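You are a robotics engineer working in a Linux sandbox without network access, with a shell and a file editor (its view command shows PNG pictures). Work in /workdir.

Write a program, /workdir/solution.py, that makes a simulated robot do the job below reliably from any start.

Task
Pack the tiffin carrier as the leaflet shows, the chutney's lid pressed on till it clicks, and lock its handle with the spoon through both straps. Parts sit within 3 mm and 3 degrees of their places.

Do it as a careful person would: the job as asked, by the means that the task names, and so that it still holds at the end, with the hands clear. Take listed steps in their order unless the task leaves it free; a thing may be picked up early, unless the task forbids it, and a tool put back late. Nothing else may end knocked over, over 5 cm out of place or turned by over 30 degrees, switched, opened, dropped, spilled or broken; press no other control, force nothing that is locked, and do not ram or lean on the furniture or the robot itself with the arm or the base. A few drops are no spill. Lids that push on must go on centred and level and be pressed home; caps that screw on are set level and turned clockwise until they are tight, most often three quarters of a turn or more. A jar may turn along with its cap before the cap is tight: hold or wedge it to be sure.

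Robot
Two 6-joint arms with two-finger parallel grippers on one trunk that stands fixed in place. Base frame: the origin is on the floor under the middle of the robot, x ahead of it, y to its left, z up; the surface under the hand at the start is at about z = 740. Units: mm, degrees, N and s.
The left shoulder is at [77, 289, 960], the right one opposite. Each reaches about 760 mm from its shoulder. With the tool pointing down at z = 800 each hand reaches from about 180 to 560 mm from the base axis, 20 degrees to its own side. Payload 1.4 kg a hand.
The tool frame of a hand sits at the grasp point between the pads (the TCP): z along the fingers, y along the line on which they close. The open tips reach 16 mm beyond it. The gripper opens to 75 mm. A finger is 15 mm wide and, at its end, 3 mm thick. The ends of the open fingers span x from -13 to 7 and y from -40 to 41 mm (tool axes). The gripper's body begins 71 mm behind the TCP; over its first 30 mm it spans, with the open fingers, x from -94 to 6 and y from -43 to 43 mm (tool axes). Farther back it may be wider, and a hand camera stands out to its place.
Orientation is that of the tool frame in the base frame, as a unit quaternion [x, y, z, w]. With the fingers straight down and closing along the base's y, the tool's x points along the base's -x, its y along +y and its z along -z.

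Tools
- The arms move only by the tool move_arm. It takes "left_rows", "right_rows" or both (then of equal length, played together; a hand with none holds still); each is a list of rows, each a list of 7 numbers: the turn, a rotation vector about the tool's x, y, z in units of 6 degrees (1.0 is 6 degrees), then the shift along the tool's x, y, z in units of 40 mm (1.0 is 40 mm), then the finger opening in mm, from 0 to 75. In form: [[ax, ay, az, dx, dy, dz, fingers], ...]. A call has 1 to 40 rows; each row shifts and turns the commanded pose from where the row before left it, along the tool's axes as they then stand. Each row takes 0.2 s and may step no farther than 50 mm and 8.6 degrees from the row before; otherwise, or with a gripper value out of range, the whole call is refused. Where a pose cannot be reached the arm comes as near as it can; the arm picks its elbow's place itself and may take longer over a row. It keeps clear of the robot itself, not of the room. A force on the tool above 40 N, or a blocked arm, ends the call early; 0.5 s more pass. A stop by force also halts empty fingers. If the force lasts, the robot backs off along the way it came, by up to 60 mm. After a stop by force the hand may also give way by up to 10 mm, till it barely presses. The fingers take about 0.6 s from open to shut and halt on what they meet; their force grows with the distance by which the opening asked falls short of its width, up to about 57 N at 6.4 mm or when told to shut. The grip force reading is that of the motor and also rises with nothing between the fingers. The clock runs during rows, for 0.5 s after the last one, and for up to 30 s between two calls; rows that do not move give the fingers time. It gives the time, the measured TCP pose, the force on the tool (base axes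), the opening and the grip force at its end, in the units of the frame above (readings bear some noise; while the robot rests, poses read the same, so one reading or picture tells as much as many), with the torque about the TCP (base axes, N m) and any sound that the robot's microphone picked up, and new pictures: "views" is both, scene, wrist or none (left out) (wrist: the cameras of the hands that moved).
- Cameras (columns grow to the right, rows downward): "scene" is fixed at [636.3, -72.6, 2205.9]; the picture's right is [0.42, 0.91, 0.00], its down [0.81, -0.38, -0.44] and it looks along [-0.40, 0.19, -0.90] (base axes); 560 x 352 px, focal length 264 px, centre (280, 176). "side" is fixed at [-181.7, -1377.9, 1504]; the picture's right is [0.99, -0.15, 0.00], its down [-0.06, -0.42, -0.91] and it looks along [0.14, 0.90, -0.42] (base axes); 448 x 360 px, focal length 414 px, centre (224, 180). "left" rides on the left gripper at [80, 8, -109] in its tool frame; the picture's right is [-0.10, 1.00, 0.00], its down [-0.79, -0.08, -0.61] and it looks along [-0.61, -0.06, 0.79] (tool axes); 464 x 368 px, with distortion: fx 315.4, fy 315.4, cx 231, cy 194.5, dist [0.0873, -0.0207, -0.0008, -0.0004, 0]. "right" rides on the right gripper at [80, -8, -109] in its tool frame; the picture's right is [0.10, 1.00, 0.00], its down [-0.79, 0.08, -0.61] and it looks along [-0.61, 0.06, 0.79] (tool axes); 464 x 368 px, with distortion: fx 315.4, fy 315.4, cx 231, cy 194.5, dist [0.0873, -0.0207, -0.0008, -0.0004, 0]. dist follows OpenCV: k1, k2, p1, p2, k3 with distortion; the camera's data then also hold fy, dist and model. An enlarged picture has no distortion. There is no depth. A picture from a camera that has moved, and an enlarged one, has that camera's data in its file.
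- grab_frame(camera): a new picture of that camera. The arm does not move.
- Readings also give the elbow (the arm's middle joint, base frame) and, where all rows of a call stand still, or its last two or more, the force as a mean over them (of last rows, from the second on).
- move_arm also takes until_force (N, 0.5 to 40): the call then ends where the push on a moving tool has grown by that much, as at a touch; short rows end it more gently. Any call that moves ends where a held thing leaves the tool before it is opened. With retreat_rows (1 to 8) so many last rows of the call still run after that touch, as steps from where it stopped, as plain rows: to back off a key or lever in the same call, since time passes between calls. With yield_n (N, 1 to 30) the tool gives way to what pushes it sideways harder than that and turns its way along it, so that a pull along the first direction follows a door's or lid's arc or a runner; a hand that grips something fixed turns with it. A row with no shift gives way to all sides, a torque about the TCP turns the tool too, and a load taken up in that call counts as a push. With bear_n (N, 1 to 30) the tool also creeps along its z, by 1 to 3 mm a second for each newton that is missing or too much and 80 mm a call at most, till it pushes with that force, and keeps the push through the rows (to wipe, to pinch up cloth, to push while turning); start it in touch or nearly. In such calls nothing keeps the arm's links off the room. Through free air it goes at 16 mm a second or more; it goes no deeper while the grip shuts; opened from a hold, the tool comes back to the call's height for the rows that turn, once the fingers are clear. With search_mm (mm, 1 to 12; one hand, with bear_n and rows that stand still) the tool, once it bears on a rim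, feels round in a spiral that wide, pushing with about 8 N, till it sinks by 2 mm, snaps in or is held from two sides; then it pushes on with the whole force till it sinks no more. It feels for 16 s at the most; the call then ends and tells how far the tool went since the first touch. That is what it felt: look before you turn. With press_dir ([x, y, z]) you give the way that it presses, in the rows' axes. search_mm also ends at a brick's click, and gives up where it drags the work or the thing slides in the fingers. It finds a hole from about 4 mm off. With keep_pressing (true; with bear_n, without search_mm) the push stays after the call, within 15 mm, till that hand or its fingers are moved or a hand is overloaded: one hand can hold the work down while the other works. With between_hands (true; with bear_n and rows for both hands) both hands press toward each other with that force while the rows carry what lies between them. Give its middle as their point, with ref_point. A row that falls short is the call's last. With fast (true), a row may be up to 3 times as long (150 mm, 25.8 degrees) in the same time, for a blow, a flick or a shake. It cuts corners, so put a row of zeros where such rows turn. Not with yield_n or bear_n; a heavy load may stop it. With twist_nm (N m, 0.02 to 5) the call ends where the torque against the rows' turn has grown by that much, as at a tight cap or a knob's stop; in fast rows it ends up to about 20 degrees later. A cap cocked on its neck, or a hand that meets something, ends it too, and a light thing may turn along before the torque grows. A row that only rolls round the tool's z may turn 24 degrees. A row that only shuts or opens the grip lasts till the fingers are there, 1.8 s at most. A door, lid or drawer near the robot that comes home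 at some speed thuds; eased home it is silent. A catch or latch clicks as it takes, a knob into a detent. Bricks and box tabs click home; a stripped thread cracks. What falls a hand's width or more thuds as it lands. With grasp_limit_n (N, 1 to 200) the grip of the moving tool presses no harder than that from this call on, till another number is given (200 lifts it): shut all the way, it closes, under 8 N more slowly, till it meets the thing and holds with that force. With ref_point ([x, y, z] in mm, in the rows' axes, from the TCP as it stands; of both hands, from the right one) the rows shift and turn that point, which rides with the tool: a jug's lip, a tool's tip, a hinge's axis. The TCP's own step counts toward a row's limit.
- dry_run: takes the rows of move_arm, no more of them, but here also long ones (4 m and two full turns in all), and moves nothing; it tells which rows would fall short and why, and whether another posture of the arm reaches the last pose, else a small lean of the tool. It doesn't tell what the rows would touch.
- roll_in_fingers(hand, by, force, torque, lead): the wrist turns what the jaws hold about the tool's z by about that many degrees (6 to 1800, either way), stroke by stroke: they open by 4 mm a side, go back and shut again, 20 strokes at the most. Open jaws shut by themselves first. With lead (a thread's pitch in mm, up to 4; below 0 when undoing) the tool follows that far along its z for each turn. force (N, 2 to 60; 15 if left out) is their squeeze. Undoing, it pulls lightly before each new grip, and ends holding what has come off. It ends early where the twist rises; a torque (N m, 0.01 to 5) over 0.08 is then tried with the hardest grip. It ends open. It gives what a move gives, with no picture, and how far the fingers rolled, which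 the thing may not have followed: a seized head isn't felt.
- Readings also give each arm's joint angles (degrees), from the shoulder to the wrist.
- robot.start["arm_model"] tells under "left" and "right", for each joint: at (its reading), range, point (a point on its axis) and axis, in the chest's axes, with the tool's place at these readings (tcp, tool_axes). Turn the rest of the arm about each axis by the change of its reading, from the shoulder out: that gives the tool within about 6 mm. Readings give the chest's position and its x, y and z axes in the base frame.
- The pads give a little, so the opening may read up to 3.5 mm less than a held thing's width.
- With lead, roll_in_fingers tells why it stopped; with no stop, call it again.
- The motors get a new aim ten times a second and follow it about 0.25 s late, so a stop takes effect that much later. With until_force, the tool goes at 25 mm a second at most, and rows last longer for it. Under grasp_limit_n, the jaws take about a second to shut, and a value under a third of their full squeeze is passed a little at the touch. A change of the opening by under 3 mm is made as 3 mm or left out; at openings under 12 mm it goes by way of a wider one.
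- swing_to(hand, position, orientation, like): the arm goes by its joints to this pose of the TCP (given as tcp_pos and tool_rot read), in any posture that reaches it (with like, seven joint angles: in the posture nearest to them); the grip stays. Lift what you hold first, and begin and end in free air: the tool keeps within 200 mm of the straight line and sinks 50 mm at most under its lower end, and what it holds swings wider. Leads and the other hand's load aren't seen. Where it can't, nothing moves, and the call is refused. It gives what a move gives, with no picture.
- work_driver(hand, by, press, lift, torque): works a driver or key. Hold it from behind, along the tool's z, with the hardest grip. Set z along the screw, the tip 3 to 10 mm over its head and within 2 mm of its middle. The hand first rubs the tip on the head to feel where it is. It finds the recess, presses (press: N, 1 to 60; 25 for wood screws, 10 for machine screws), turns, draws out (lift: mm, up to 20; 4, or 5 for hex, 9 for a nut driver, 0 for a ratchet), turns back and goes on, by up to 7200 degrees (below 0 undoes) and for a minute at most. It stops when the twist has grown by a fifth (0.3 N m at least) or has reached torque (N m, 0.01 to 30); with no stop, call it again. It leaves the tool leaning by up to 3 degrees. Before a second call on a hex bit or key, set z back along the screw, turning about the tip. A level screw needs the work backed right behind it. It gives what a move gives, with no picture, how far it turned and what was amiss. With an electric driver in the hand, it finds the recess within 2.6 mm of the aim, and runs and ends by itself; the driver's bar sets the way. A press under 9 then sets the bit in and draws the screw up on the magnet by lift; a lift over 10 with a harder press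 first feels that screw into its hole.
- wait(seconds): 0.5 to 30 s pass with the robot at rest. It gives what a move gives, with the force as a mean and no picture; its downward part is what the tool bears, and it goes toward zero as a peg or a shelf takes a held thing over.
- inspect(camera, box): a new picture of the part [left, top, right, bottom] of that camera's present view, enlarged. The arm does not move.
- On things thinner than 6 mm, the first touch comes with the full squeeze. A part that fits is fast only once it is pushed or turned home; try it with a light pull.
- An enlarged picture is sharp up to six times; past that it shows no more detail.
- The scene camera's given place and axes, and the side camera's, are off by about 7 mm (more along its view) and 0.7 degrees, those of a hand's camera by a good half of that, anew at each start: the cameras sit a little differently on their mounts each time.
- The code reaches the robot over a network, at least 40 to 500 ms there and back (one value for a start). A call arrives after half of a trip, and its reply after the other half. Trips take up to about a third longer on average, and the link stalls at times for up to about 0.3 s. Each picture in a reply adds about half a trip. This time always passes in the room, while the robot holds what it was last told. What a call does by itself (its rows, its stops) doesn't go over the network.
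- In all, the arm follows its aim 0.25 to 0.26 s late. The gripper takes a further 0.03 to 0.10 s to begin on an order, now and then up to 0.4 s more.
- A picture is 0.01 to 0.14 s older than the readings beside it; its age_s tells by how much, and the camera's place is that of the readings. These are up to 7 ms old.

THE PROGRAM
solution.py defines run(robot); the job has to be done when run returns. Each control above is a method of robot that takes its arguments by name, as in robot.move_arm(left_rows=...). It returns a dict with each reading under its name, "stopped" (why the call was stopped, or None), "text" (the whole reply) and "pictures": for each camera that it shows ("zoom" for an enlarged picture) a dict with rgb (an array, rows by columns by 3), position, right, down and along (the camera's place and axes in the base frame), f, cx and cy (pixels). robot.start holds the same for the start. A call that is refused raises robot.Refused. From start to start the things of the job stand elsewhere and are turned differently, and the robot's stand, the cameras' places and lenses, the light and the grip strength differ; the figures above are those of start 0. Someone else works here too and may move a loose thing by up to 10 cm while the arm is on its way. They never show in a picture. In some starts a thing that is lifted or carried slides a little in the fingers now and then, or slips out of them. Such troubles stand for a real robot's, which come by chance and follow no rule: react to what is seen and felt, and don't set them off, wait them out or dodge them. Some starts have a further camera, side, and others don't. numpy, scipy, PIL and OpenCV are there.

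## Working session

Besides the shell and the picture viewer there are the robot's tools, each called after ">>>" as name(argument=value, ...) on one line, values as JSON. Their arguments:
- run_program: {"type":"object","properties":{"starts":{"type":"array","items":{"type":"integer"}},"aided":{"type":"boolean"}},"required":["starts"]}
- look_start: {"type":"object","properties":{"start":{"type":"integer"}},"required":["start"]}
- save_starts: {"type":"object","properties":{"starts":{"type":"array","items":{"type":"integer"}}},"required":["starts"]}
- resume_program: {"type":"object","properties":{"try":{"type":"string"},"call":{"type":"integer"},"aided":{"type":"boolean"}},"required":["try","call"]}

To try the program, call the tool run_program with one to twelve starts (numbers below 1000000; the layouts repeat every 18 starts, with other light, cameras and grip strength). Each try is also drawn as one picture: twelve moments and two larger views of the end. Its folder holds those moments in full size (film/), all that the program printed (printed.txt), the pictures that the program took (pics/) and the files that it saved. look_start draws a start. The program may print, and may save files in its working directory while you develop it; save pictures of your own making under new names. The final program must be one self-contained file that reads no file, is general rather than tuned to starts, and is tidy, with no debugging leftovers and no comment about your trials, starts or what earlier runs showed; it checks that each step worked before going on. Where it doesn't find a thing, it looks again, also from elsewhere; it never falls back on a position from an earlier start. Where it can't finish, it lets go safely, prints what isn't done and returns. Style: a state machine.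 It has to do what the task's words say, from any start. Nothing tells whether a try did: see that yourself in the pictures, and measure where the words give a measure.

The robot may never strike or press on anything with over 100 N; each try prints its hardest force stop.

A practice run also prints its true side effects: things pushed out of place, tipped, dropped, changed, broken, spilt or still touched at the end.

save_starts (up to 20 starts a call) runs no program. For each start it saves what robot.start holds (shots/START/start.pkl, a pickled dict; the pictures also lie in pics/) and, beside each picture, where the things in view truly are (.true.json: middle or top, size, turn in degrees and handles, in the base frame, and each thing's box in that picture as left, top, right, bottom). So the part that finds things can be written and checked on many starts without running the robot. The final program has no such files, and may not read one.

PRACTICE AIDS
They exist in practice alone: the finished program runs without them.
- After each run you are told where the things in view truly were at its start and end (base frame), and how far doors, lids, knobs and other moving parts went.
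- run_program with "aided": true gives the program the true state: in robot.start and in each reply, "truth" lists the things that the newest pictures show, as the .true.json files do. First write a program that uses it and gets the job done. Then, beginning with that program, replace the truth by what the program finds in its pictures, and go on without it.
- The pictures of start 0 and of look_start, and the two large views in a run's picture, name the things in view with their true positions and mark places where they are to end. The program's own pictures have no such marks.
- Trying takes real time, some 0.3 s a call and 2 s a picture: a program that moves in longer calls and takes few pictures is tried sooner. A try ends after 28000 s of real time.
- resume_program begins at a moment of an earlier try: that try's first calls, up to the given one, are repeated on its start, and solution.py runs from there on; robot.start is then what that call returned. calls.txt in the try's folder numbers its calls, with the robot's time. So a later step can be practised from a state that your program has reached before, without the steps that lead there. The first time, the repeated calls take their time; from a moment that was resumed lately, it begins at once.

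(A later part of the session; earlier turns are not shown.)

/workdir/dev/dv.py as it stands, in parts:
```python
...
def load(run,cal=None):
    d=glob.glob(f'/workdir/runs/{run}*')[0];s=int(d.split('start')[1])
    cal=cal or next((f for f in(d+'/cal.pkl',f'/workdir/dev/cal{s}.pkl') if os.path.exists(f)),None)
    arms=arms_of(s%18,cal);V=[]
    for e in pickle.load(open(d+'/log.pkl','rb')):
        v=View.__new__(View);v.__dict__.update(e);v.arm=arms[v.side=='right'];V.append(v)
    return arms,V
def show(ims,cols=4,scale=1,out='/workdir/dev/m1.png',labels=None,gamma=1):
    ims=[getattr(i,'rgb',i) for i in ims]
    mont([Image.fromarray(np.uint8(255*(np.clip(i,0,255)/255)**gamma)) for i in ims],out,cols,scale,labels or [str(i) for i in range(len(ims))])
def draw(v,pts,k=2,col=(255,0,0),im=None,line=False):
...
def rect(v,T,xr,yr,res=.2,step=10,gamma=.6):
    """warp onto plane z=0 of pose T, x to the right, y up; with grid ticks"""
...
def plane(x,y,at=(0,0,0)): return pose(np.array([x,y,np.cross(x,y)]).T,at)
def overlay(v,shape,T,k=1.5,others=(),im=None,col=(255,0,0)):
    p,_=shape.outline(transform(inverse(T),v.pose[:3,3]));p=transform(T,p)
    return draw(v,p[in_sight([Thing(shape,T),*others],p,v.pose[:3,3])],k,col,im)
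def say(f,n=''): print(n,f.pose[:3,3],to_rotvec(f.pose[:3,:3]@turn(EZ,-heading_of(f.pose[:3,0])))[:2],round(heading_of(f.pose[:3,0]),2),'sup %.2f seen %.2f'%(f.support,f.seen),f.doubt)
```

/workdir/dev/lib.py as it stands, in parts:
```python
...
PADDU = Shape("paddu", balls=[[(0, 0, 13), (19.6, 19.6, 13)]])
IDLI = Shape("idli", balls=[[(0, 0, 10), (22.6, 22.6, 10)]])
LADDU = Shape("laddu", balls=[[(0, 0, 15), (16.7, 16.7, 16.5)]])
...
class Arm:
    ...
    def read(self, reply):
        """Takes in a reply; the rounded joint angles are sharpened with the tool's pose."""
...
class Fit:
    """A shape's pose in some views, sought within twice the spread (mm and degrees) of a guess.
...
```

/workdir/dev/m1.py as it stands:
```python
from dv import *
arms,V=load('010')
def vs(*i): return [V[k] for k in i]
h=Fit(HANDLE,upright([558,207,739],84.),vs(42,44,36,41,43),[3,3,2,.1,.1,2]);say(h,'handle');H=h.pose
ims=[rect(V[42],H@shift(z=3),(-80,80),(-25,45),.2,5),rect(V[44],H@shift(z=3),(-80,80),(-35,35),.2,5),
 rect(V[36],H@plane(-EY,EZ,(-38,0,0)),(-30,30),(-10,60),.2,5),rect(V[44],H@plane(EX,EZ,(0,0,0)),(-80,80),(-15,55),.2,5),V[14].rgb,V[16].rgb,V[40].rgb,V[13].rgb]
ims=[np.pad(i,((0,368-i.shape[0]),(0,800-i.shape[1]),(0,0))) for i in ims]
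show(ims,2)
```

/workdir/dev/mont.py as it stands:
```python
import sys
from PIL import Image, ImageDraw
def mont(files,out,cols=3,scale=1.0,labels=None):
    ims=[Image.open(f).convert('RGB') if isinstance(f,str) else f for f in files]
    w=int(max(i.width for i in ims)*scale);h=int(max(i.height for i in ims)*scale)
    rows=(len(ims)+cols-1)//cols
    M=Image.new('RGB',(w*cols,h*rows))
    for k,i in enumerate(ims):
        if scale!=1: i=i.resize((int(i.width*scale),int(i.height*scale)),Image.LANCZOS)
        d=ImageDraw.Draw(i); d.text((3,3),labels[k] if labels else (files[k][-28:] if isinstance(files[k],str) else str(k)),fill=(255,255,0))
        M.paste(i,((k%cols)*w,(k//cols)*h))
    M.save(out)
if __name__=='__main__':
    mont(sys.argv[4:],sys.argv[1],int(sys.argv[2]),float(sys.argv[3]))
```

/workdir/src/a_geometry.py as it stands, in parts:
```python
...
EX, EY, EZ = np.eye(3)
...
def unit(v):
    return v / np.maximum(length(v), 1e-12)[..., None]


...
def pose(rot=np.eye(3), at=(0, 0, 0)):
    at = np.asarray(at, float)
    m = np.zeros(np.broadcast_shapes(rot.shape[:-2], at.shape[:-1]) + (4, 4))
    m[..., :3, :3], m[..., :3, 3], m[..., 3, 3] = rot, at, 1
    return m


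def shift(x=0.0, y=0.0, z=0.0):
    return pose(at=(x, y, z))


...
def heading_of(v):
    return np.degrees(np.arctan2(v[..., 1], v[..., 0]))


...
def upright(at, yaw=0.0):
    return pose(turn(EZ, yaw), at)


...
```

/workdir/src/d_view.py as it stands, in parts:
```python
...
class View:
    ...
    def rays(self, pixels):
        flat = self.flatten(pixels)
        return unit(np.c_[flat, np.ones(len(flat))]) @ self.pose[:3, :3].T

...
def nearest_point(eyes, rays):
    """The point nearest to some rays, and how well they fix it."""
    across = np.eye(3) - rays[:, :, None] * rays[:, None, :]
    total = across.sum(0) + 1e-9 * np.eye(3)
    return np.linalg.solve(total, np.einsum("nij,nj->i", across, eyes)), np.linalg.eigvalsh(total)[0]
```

View /workdir/dev/m1.png

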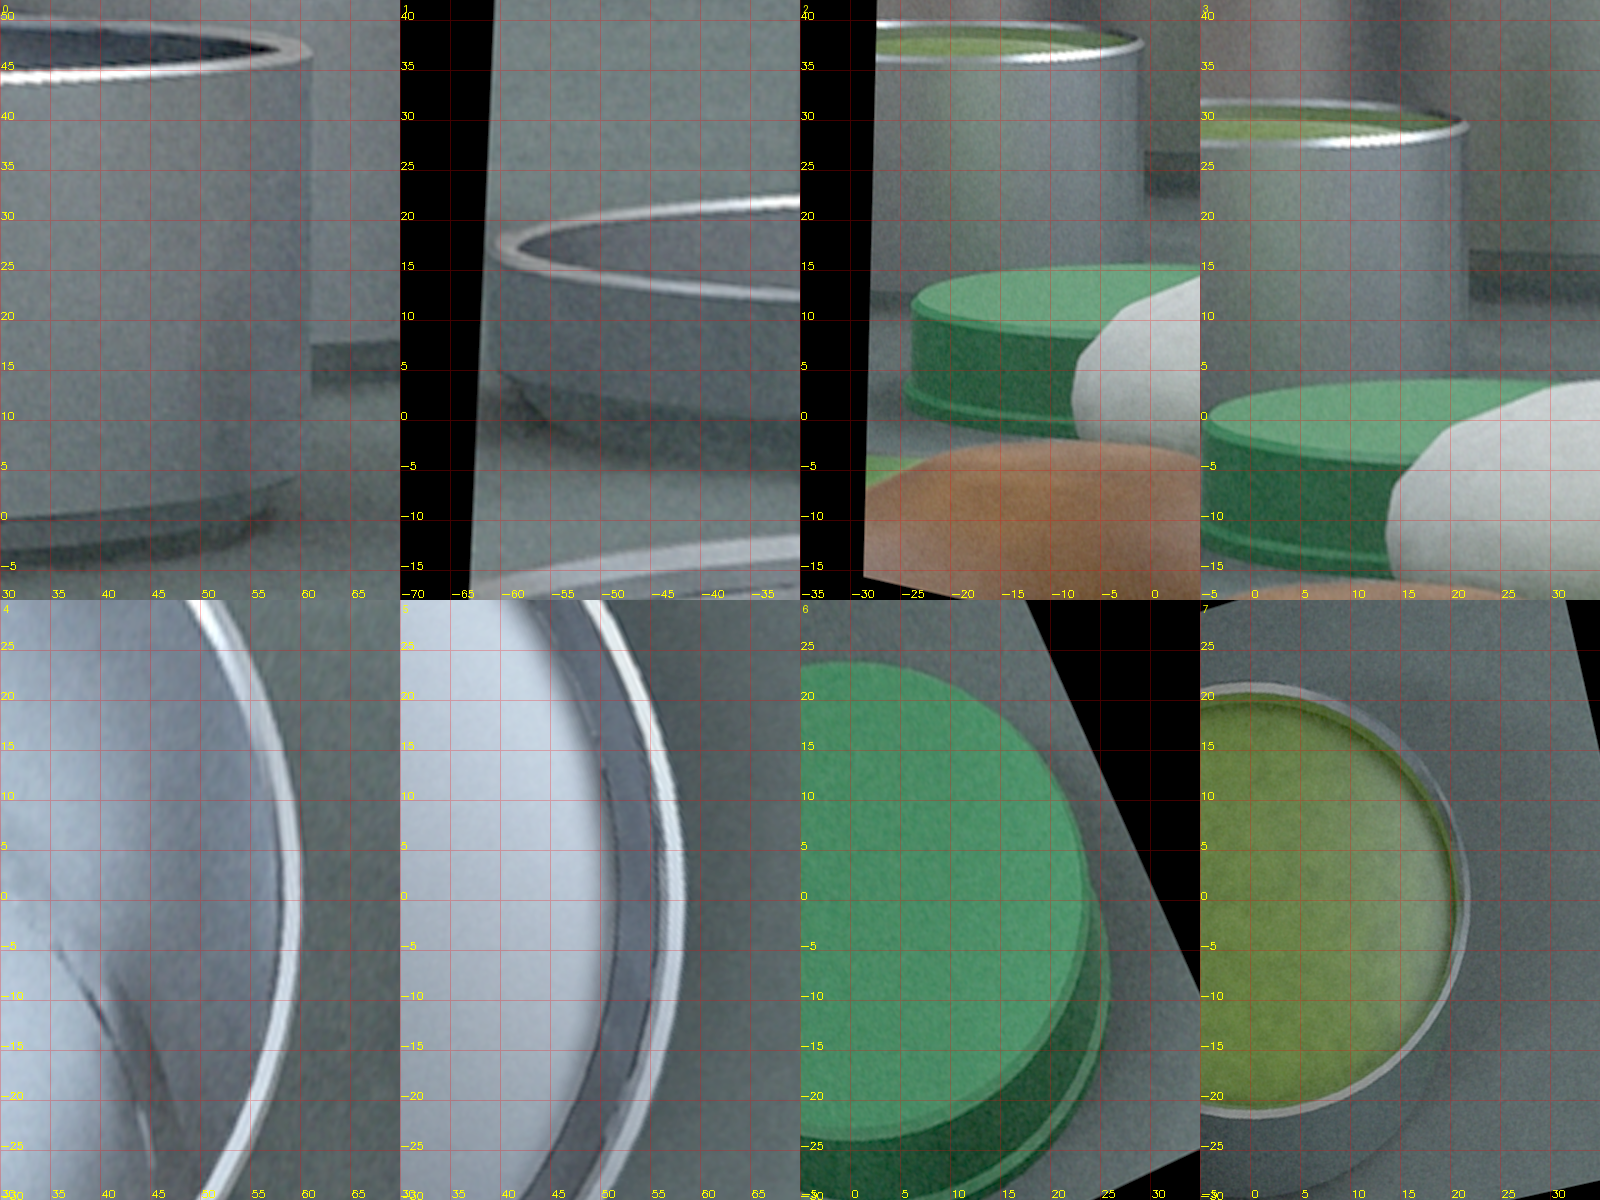

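```bash
cd /workdir/dev && export OMP_NUM_THREADS=1 OPENBLAS_NUM_THREADS=1 && python3 - <<'E'
s=open('dv.py').read()
s=s.replace("    ims=[getattr(i,'rgb',i) for i in ims]\n","    ims=[getattr(i,'rgb',i) for i in ims];h=max(i.shape[0] for i in ims);w=max(i.shape[1] for i in ims)\n    ims=[np.pad(i if i.ndim==3 else np.dstack([i]*3),((0,h-i.shape[0]),(0,w-i.shape[1]),(0,0))) for i in ims]\n")
open('dv.py','w').write(s)
s=open('m1.py').read()
s=s.replace("ims=[np.pad(i,((0,368-i.shape[0]),(0,800-i.shape[1]),(0,0))) for i in ims]\n","")
open('m1.py','w').write(s)
E
python3 m1.py
```

```text
handle [556.7  209.28 739.14] [0.01 0.02] 83.95 sup 0.96 seen 4.44 [0.15 0.15 0.16 0.09 0.1  0.16]
```

View /workdir/dev/m1.png

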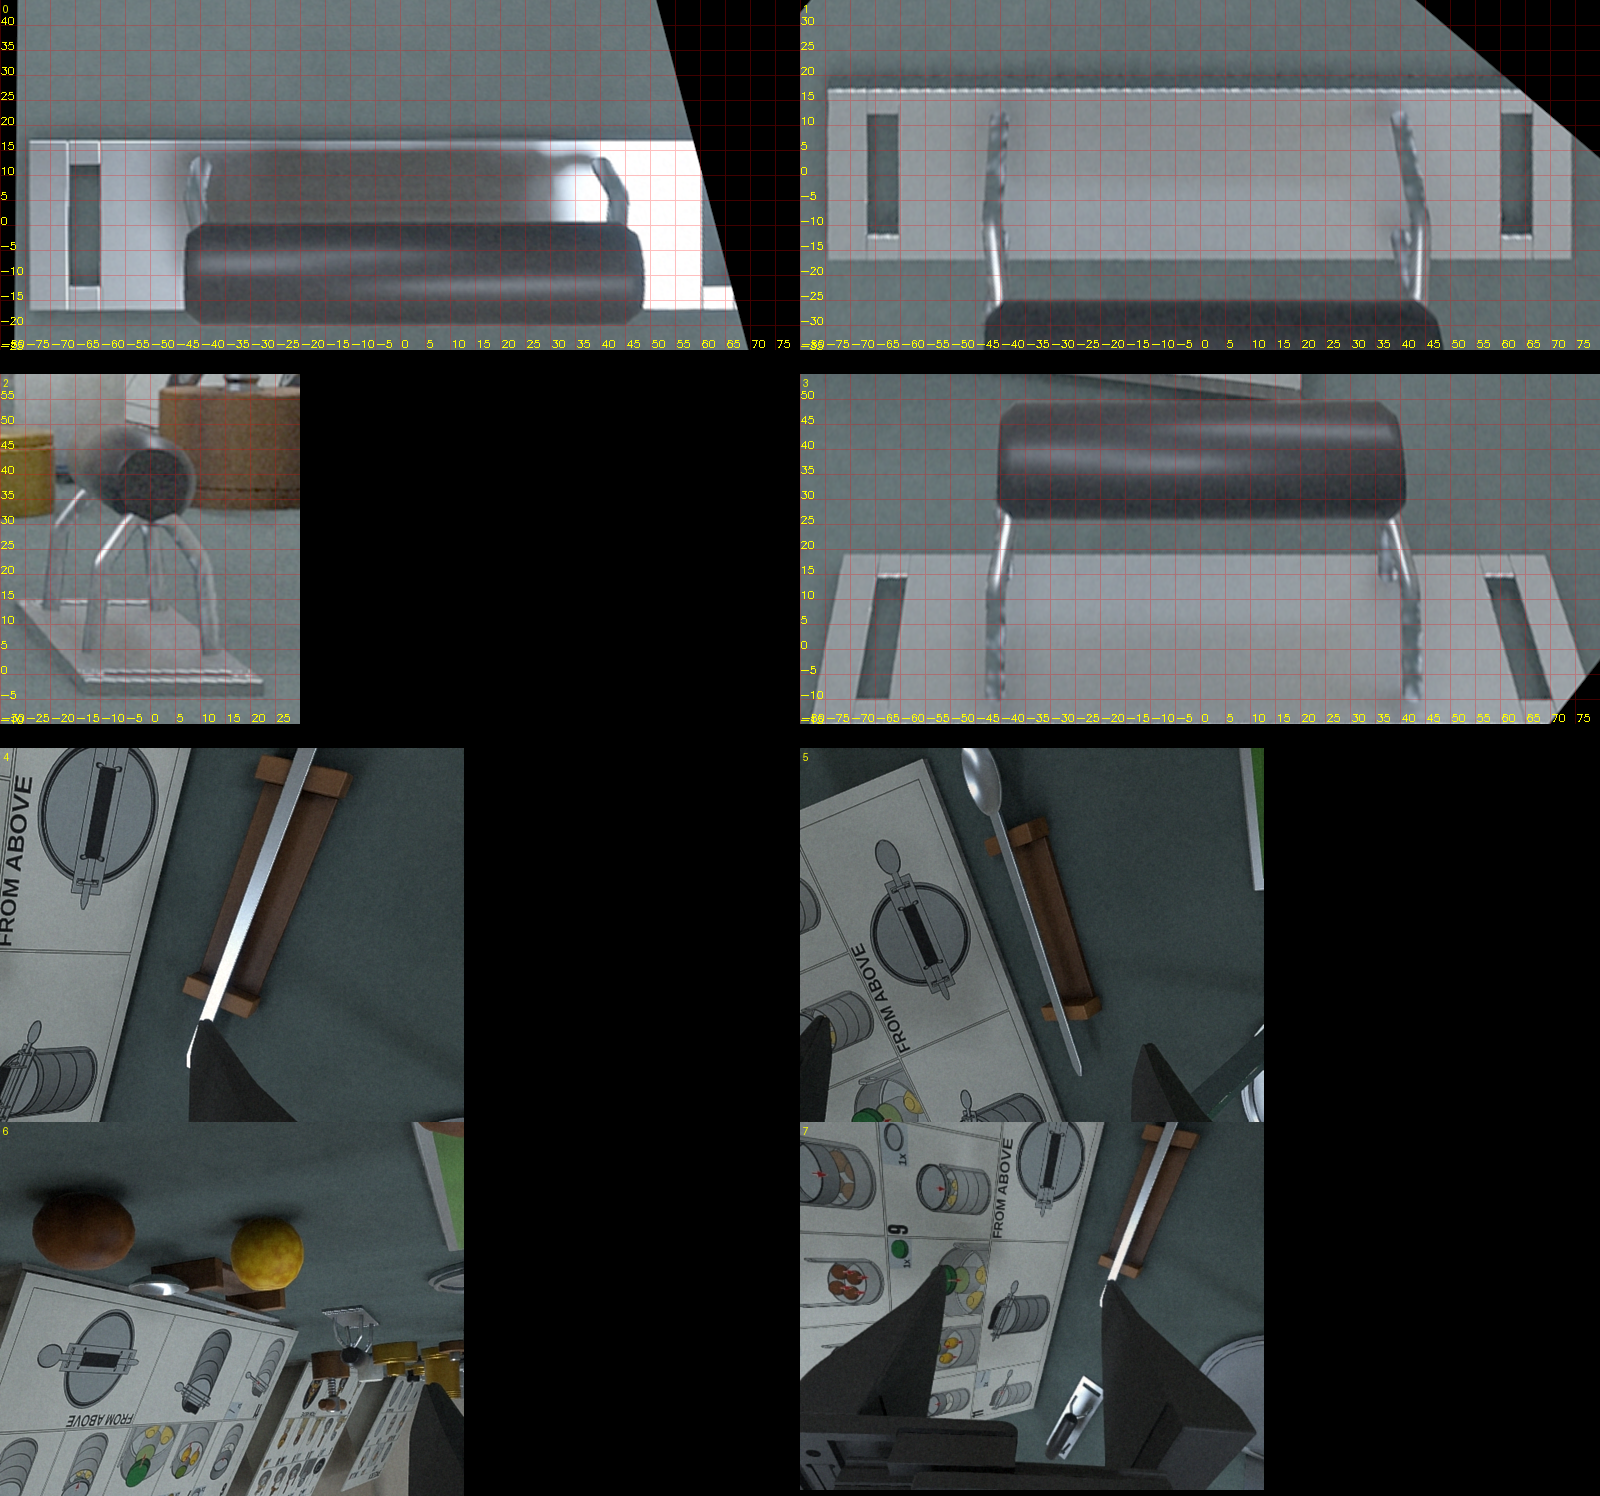

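```bash
cd /workdir/dev && export OMP_NUM_THREADS=1 OPENBLAS_NUM_THREADS=1 && cat > m1.py <<'E'
from dv import *
arms,V=load('010')
def tri(*obs):
    return nearest_point(np.array([V[i].pose[:3,3] for i,_ in obs]),np.vstack([V[i].rays([p]) for i,p in obs]))[0]
tip=tri((14,(189,319)),(16,(280,327)));a=tri((14,(260,256)),(16,(285,256)));b=tri((14,(353,26)),(16,(225,78)))
print(tip,a,b)
yaw=heading_of(b-a);print(yaw)
S=upright([tip[0],tip[1],739],yaw);z=tip[2]-739
pickle.dump(S,open('/tmp/S.pkl','wb'))
ims=[rect(V[14],S@shift(z=z),(-10,225),(-28,28),.15,5),rect(V[16],S@shift(z=z),(-10,225),(-28,28),.15,5),rect(V[14],S@shift(z=a[2]-739),(-10,225),(-28,28),.15,5),rect(V[16],S@shift(z=a[2]-739),(-10,225),(-28,28),.15,5),rect(V[14],S@shift(z=4),(-10,225),(-28,28),.15,5)]
show(ims,1)
show([rect(V[40],S@plane(EY,EZ,(192,0,0)),(-50,30),(-5,50),.15,5),rect(V[40],S@plane(EY,EZ,(158,0,0)),(-50,30),(-5,50),.15,5)],2,out='m2.png')
E
python3 m1.py
```

```text
[571.03  28.83 756.55] [547.64 -21.96 755.63] [ 549.06 -129.78  758.17]
-89.24771145253867
```

View /workdir/dev/m1.png

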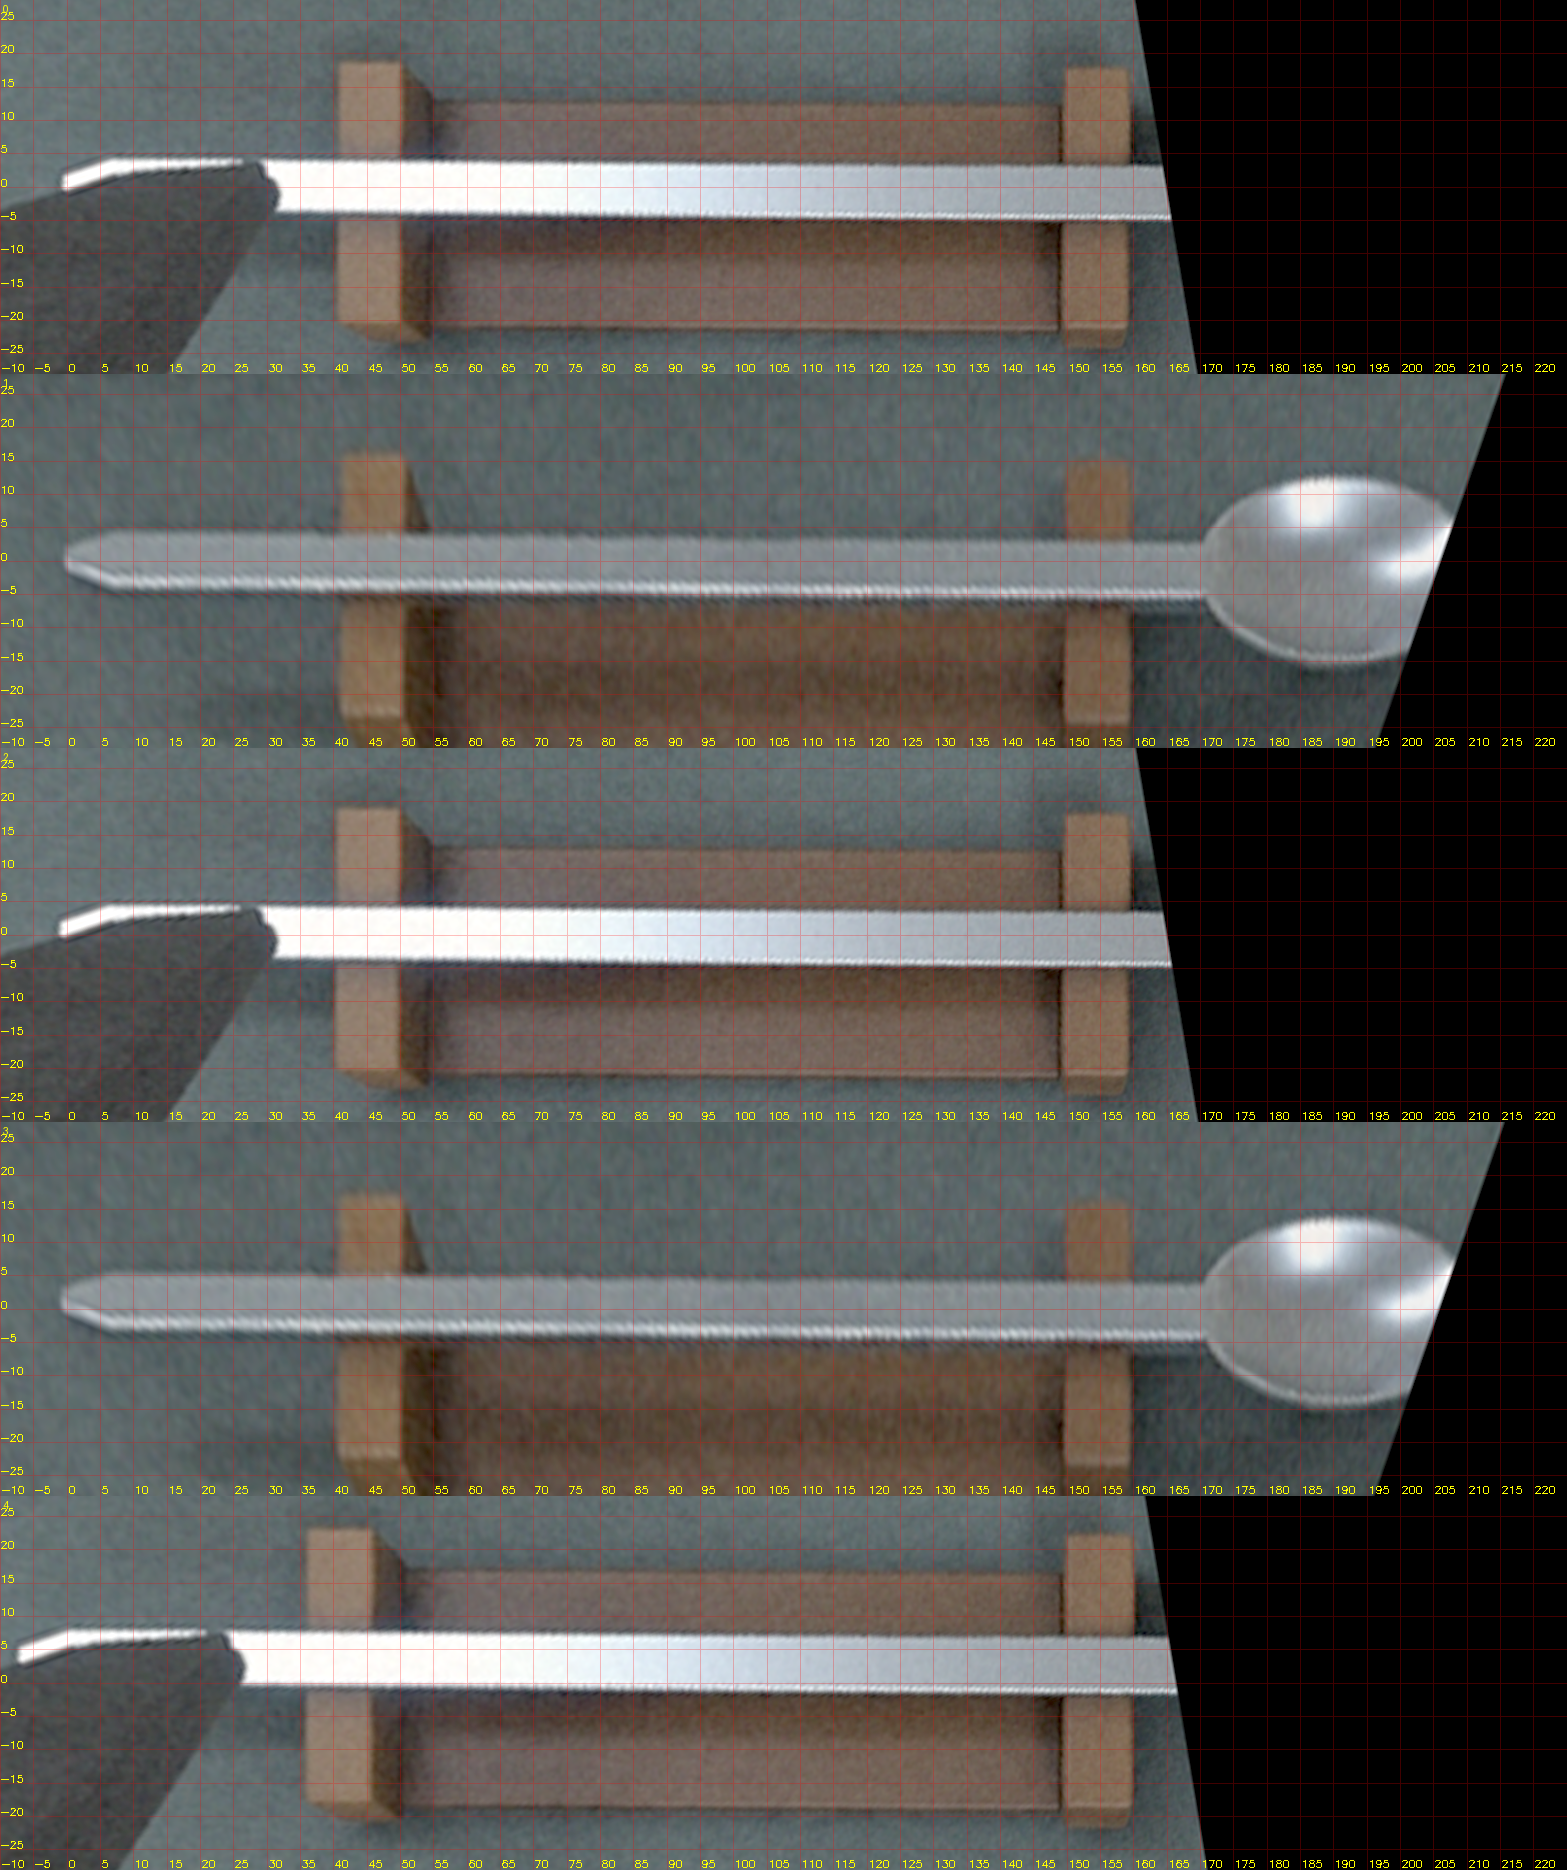

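View /workdir/dev/m2.png

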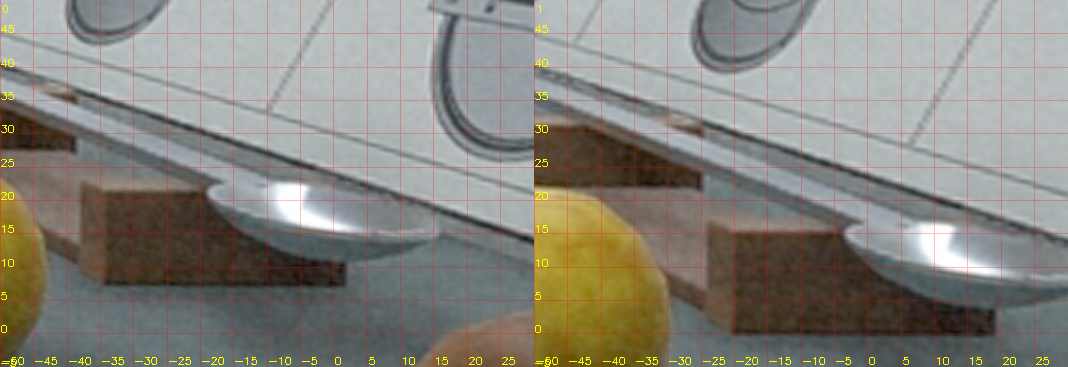

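```bash
cd /workdir/dev && export OMP_NUM_THREADS=1 OPENBLAS_NUM_THREADS=1 && cat > m1.py <<'E'
from dv import *
arms,V=load('010')
S=[3,3,2,.1,.1,.01]
def vs(*i): return [V[k] for k in i]
def side(v,c,xr,yr,res=.2,step=5):
    d=v.pose[:3,3]-c;d[2]=0;d=unit(d);return rect(v,plane(np.cross(EZ,d),EZ,c),xr,yr,res,step)
i=Fit(IDLI,shift(391,-93,743),vs(6,38,0,15),S);say(i)
p=Fit(PADDU,shift(550,-273,739),vs(37,40,15,25),S);say(p)
l=Fit(LADDU,shift(503,-190,739),vs(39,40,15,25),S);say(l)
show([overlay(V[6],IDLI,i.pose,1),overlay(V[38],IDLI,i.pose,1),overlay(V[37],PADDU,p.pose,1),overlay(V[39],LADDU,l.pose,1),
 side(V[38],i.pose[:3,3],(-28,28),(-5,35),.12),side(V[37],p.pose[:3,3],(-28,28),(-5,35),.12),side(V[39],l.pose[:3,3],(-28,28),(-5,35),.12),V[29].rgb],4)
E
python3 m1.py
```

```text
 [391.55 -91.66 745.16] [0.   0.03] 0.0 sup 0.88 seen 3.17 [0.05 0.06 0.1  0.1  0.1  0.01]
 [ 548.03 -274.22  739.08] [ 0.   -0.01] -0.0 sup 0.78 seen 3.00 [0.56 0.94 0.31 0.1  0.1  0.01]
 [ 502.73 -190.07  739.62] [-0. -0.] 0.0 sup 0.96 seen 3.00 [0.36 1.07 0.22 0.1  0.1  0.01]
```

View /workdir/dev/m1.png

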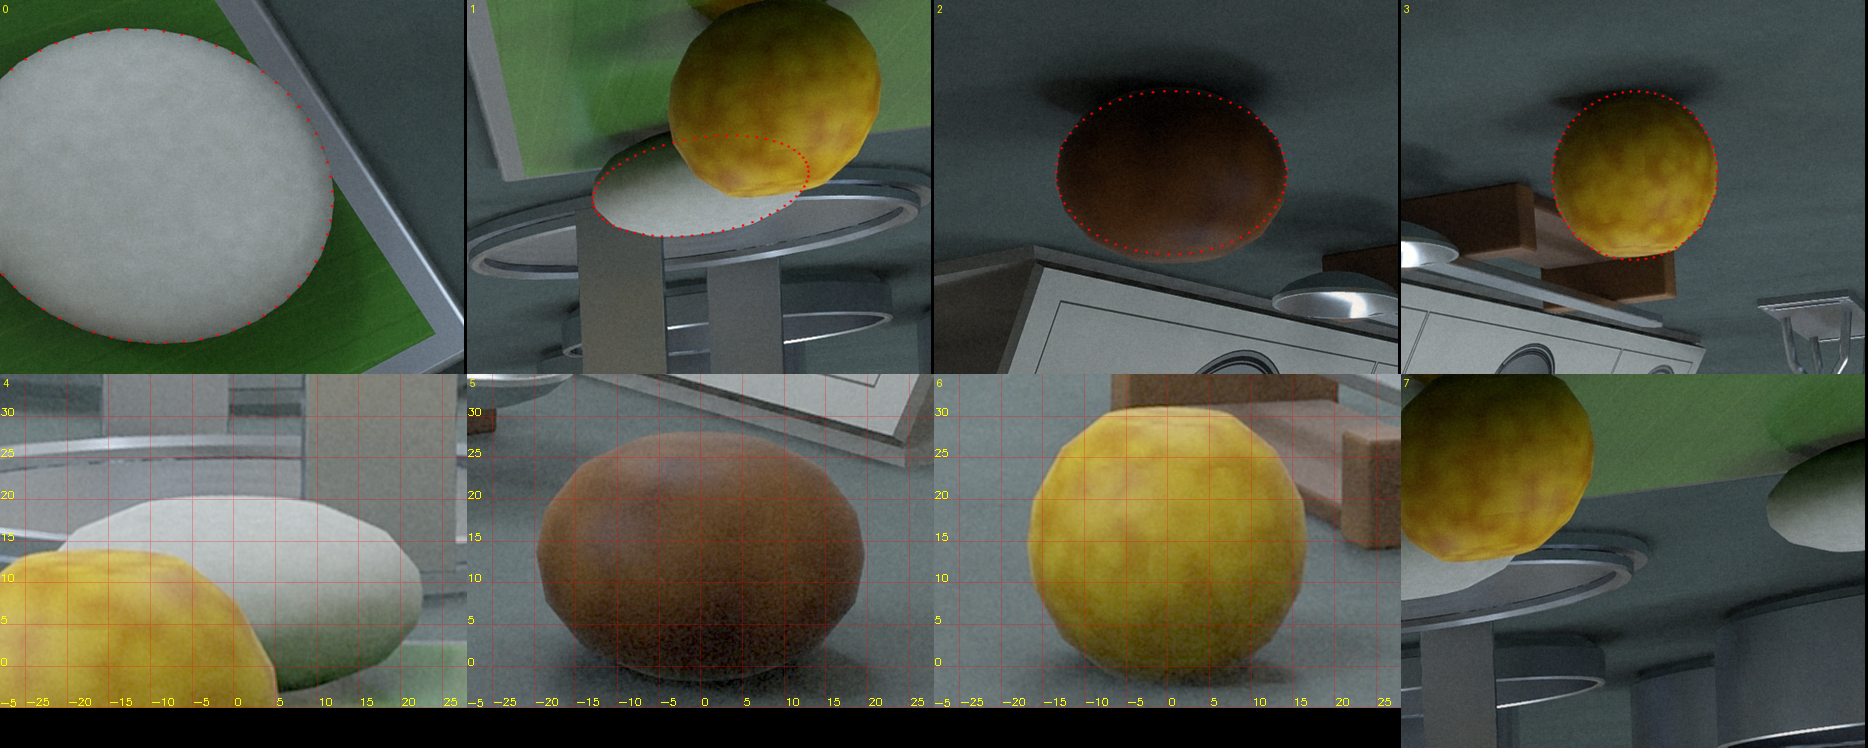

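View /workdir/dev/leafR.png

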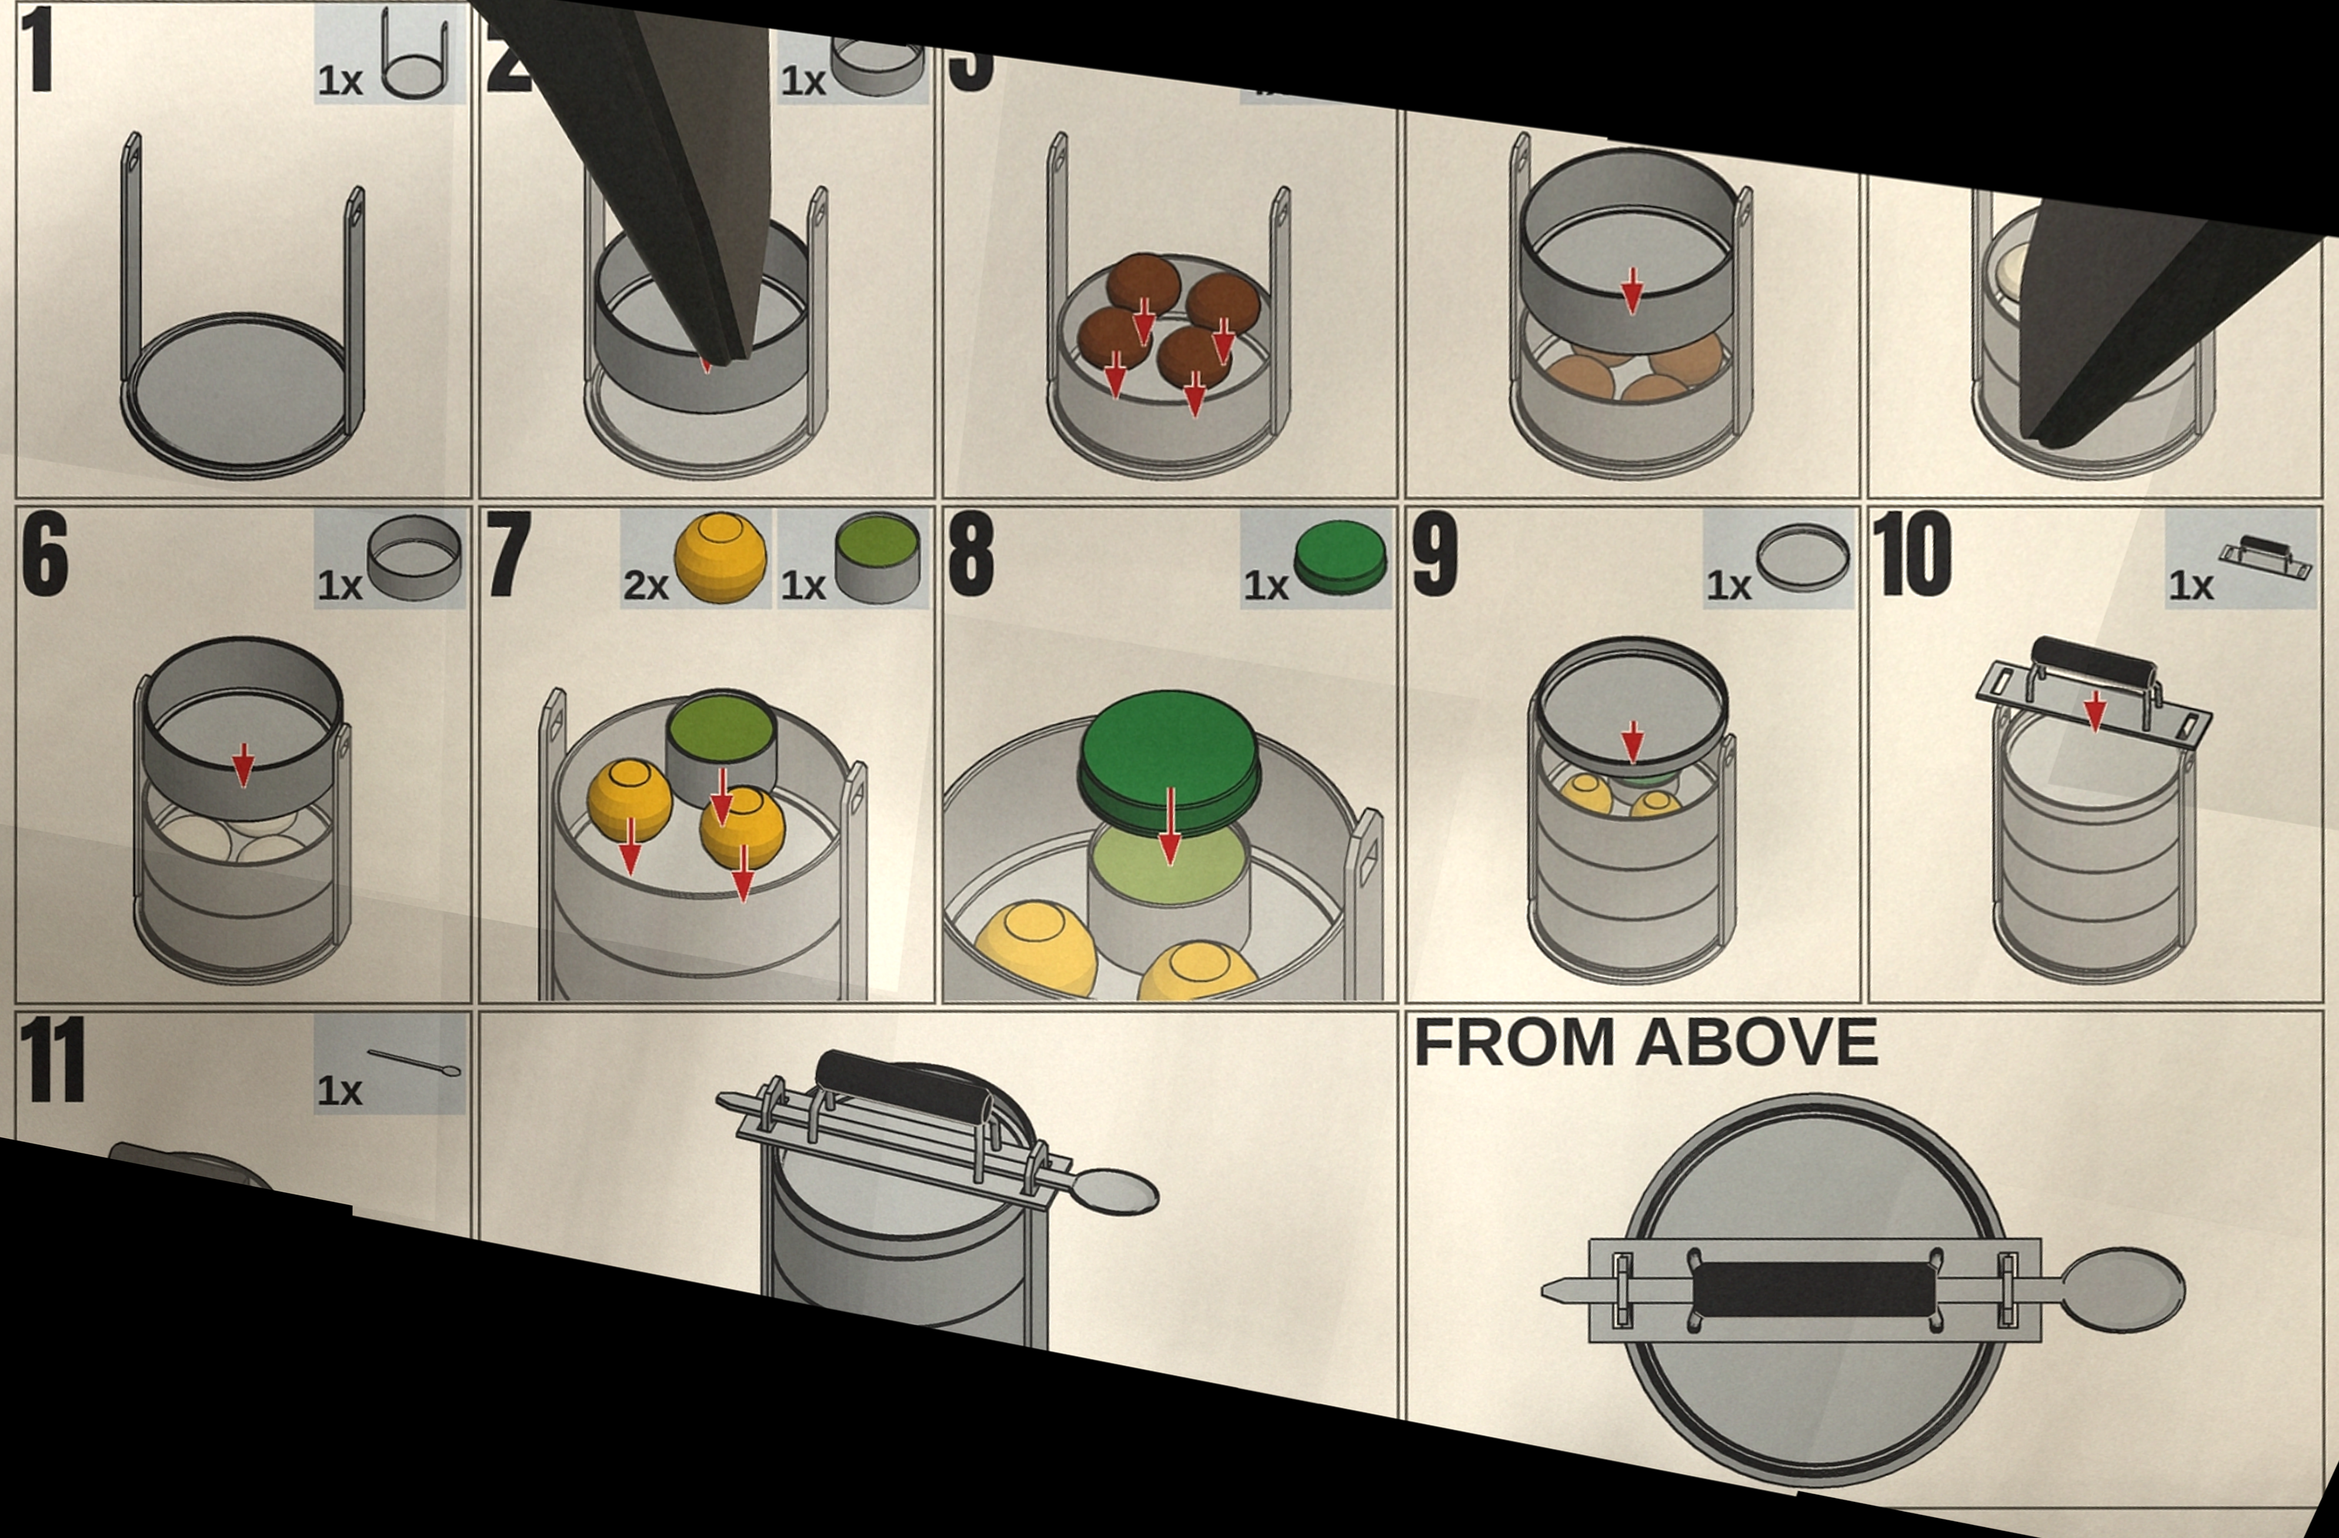

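```bash
cd /workdir/dev
export OMP_NUM_THREADS=1 OPENBLAS_NUM_THREADS=1 && python3 -c "
from dv import *
ims=[]
for s in (0,3,4,7,8,11,13,14,17):
    d=pickle.load(open(f'../shots/{s}/start.pkl','rb'))['pictures']
    ims.append(cv2.resize(d['scene']['rgb'][110:330,120:360],None,fx=2,fy=2,interpolation=cv2.INTER_CUBIC))
    if s==0: ims.append(d['side']['rgb'])
show(ims,4)
"
```

```text
(no output)
```

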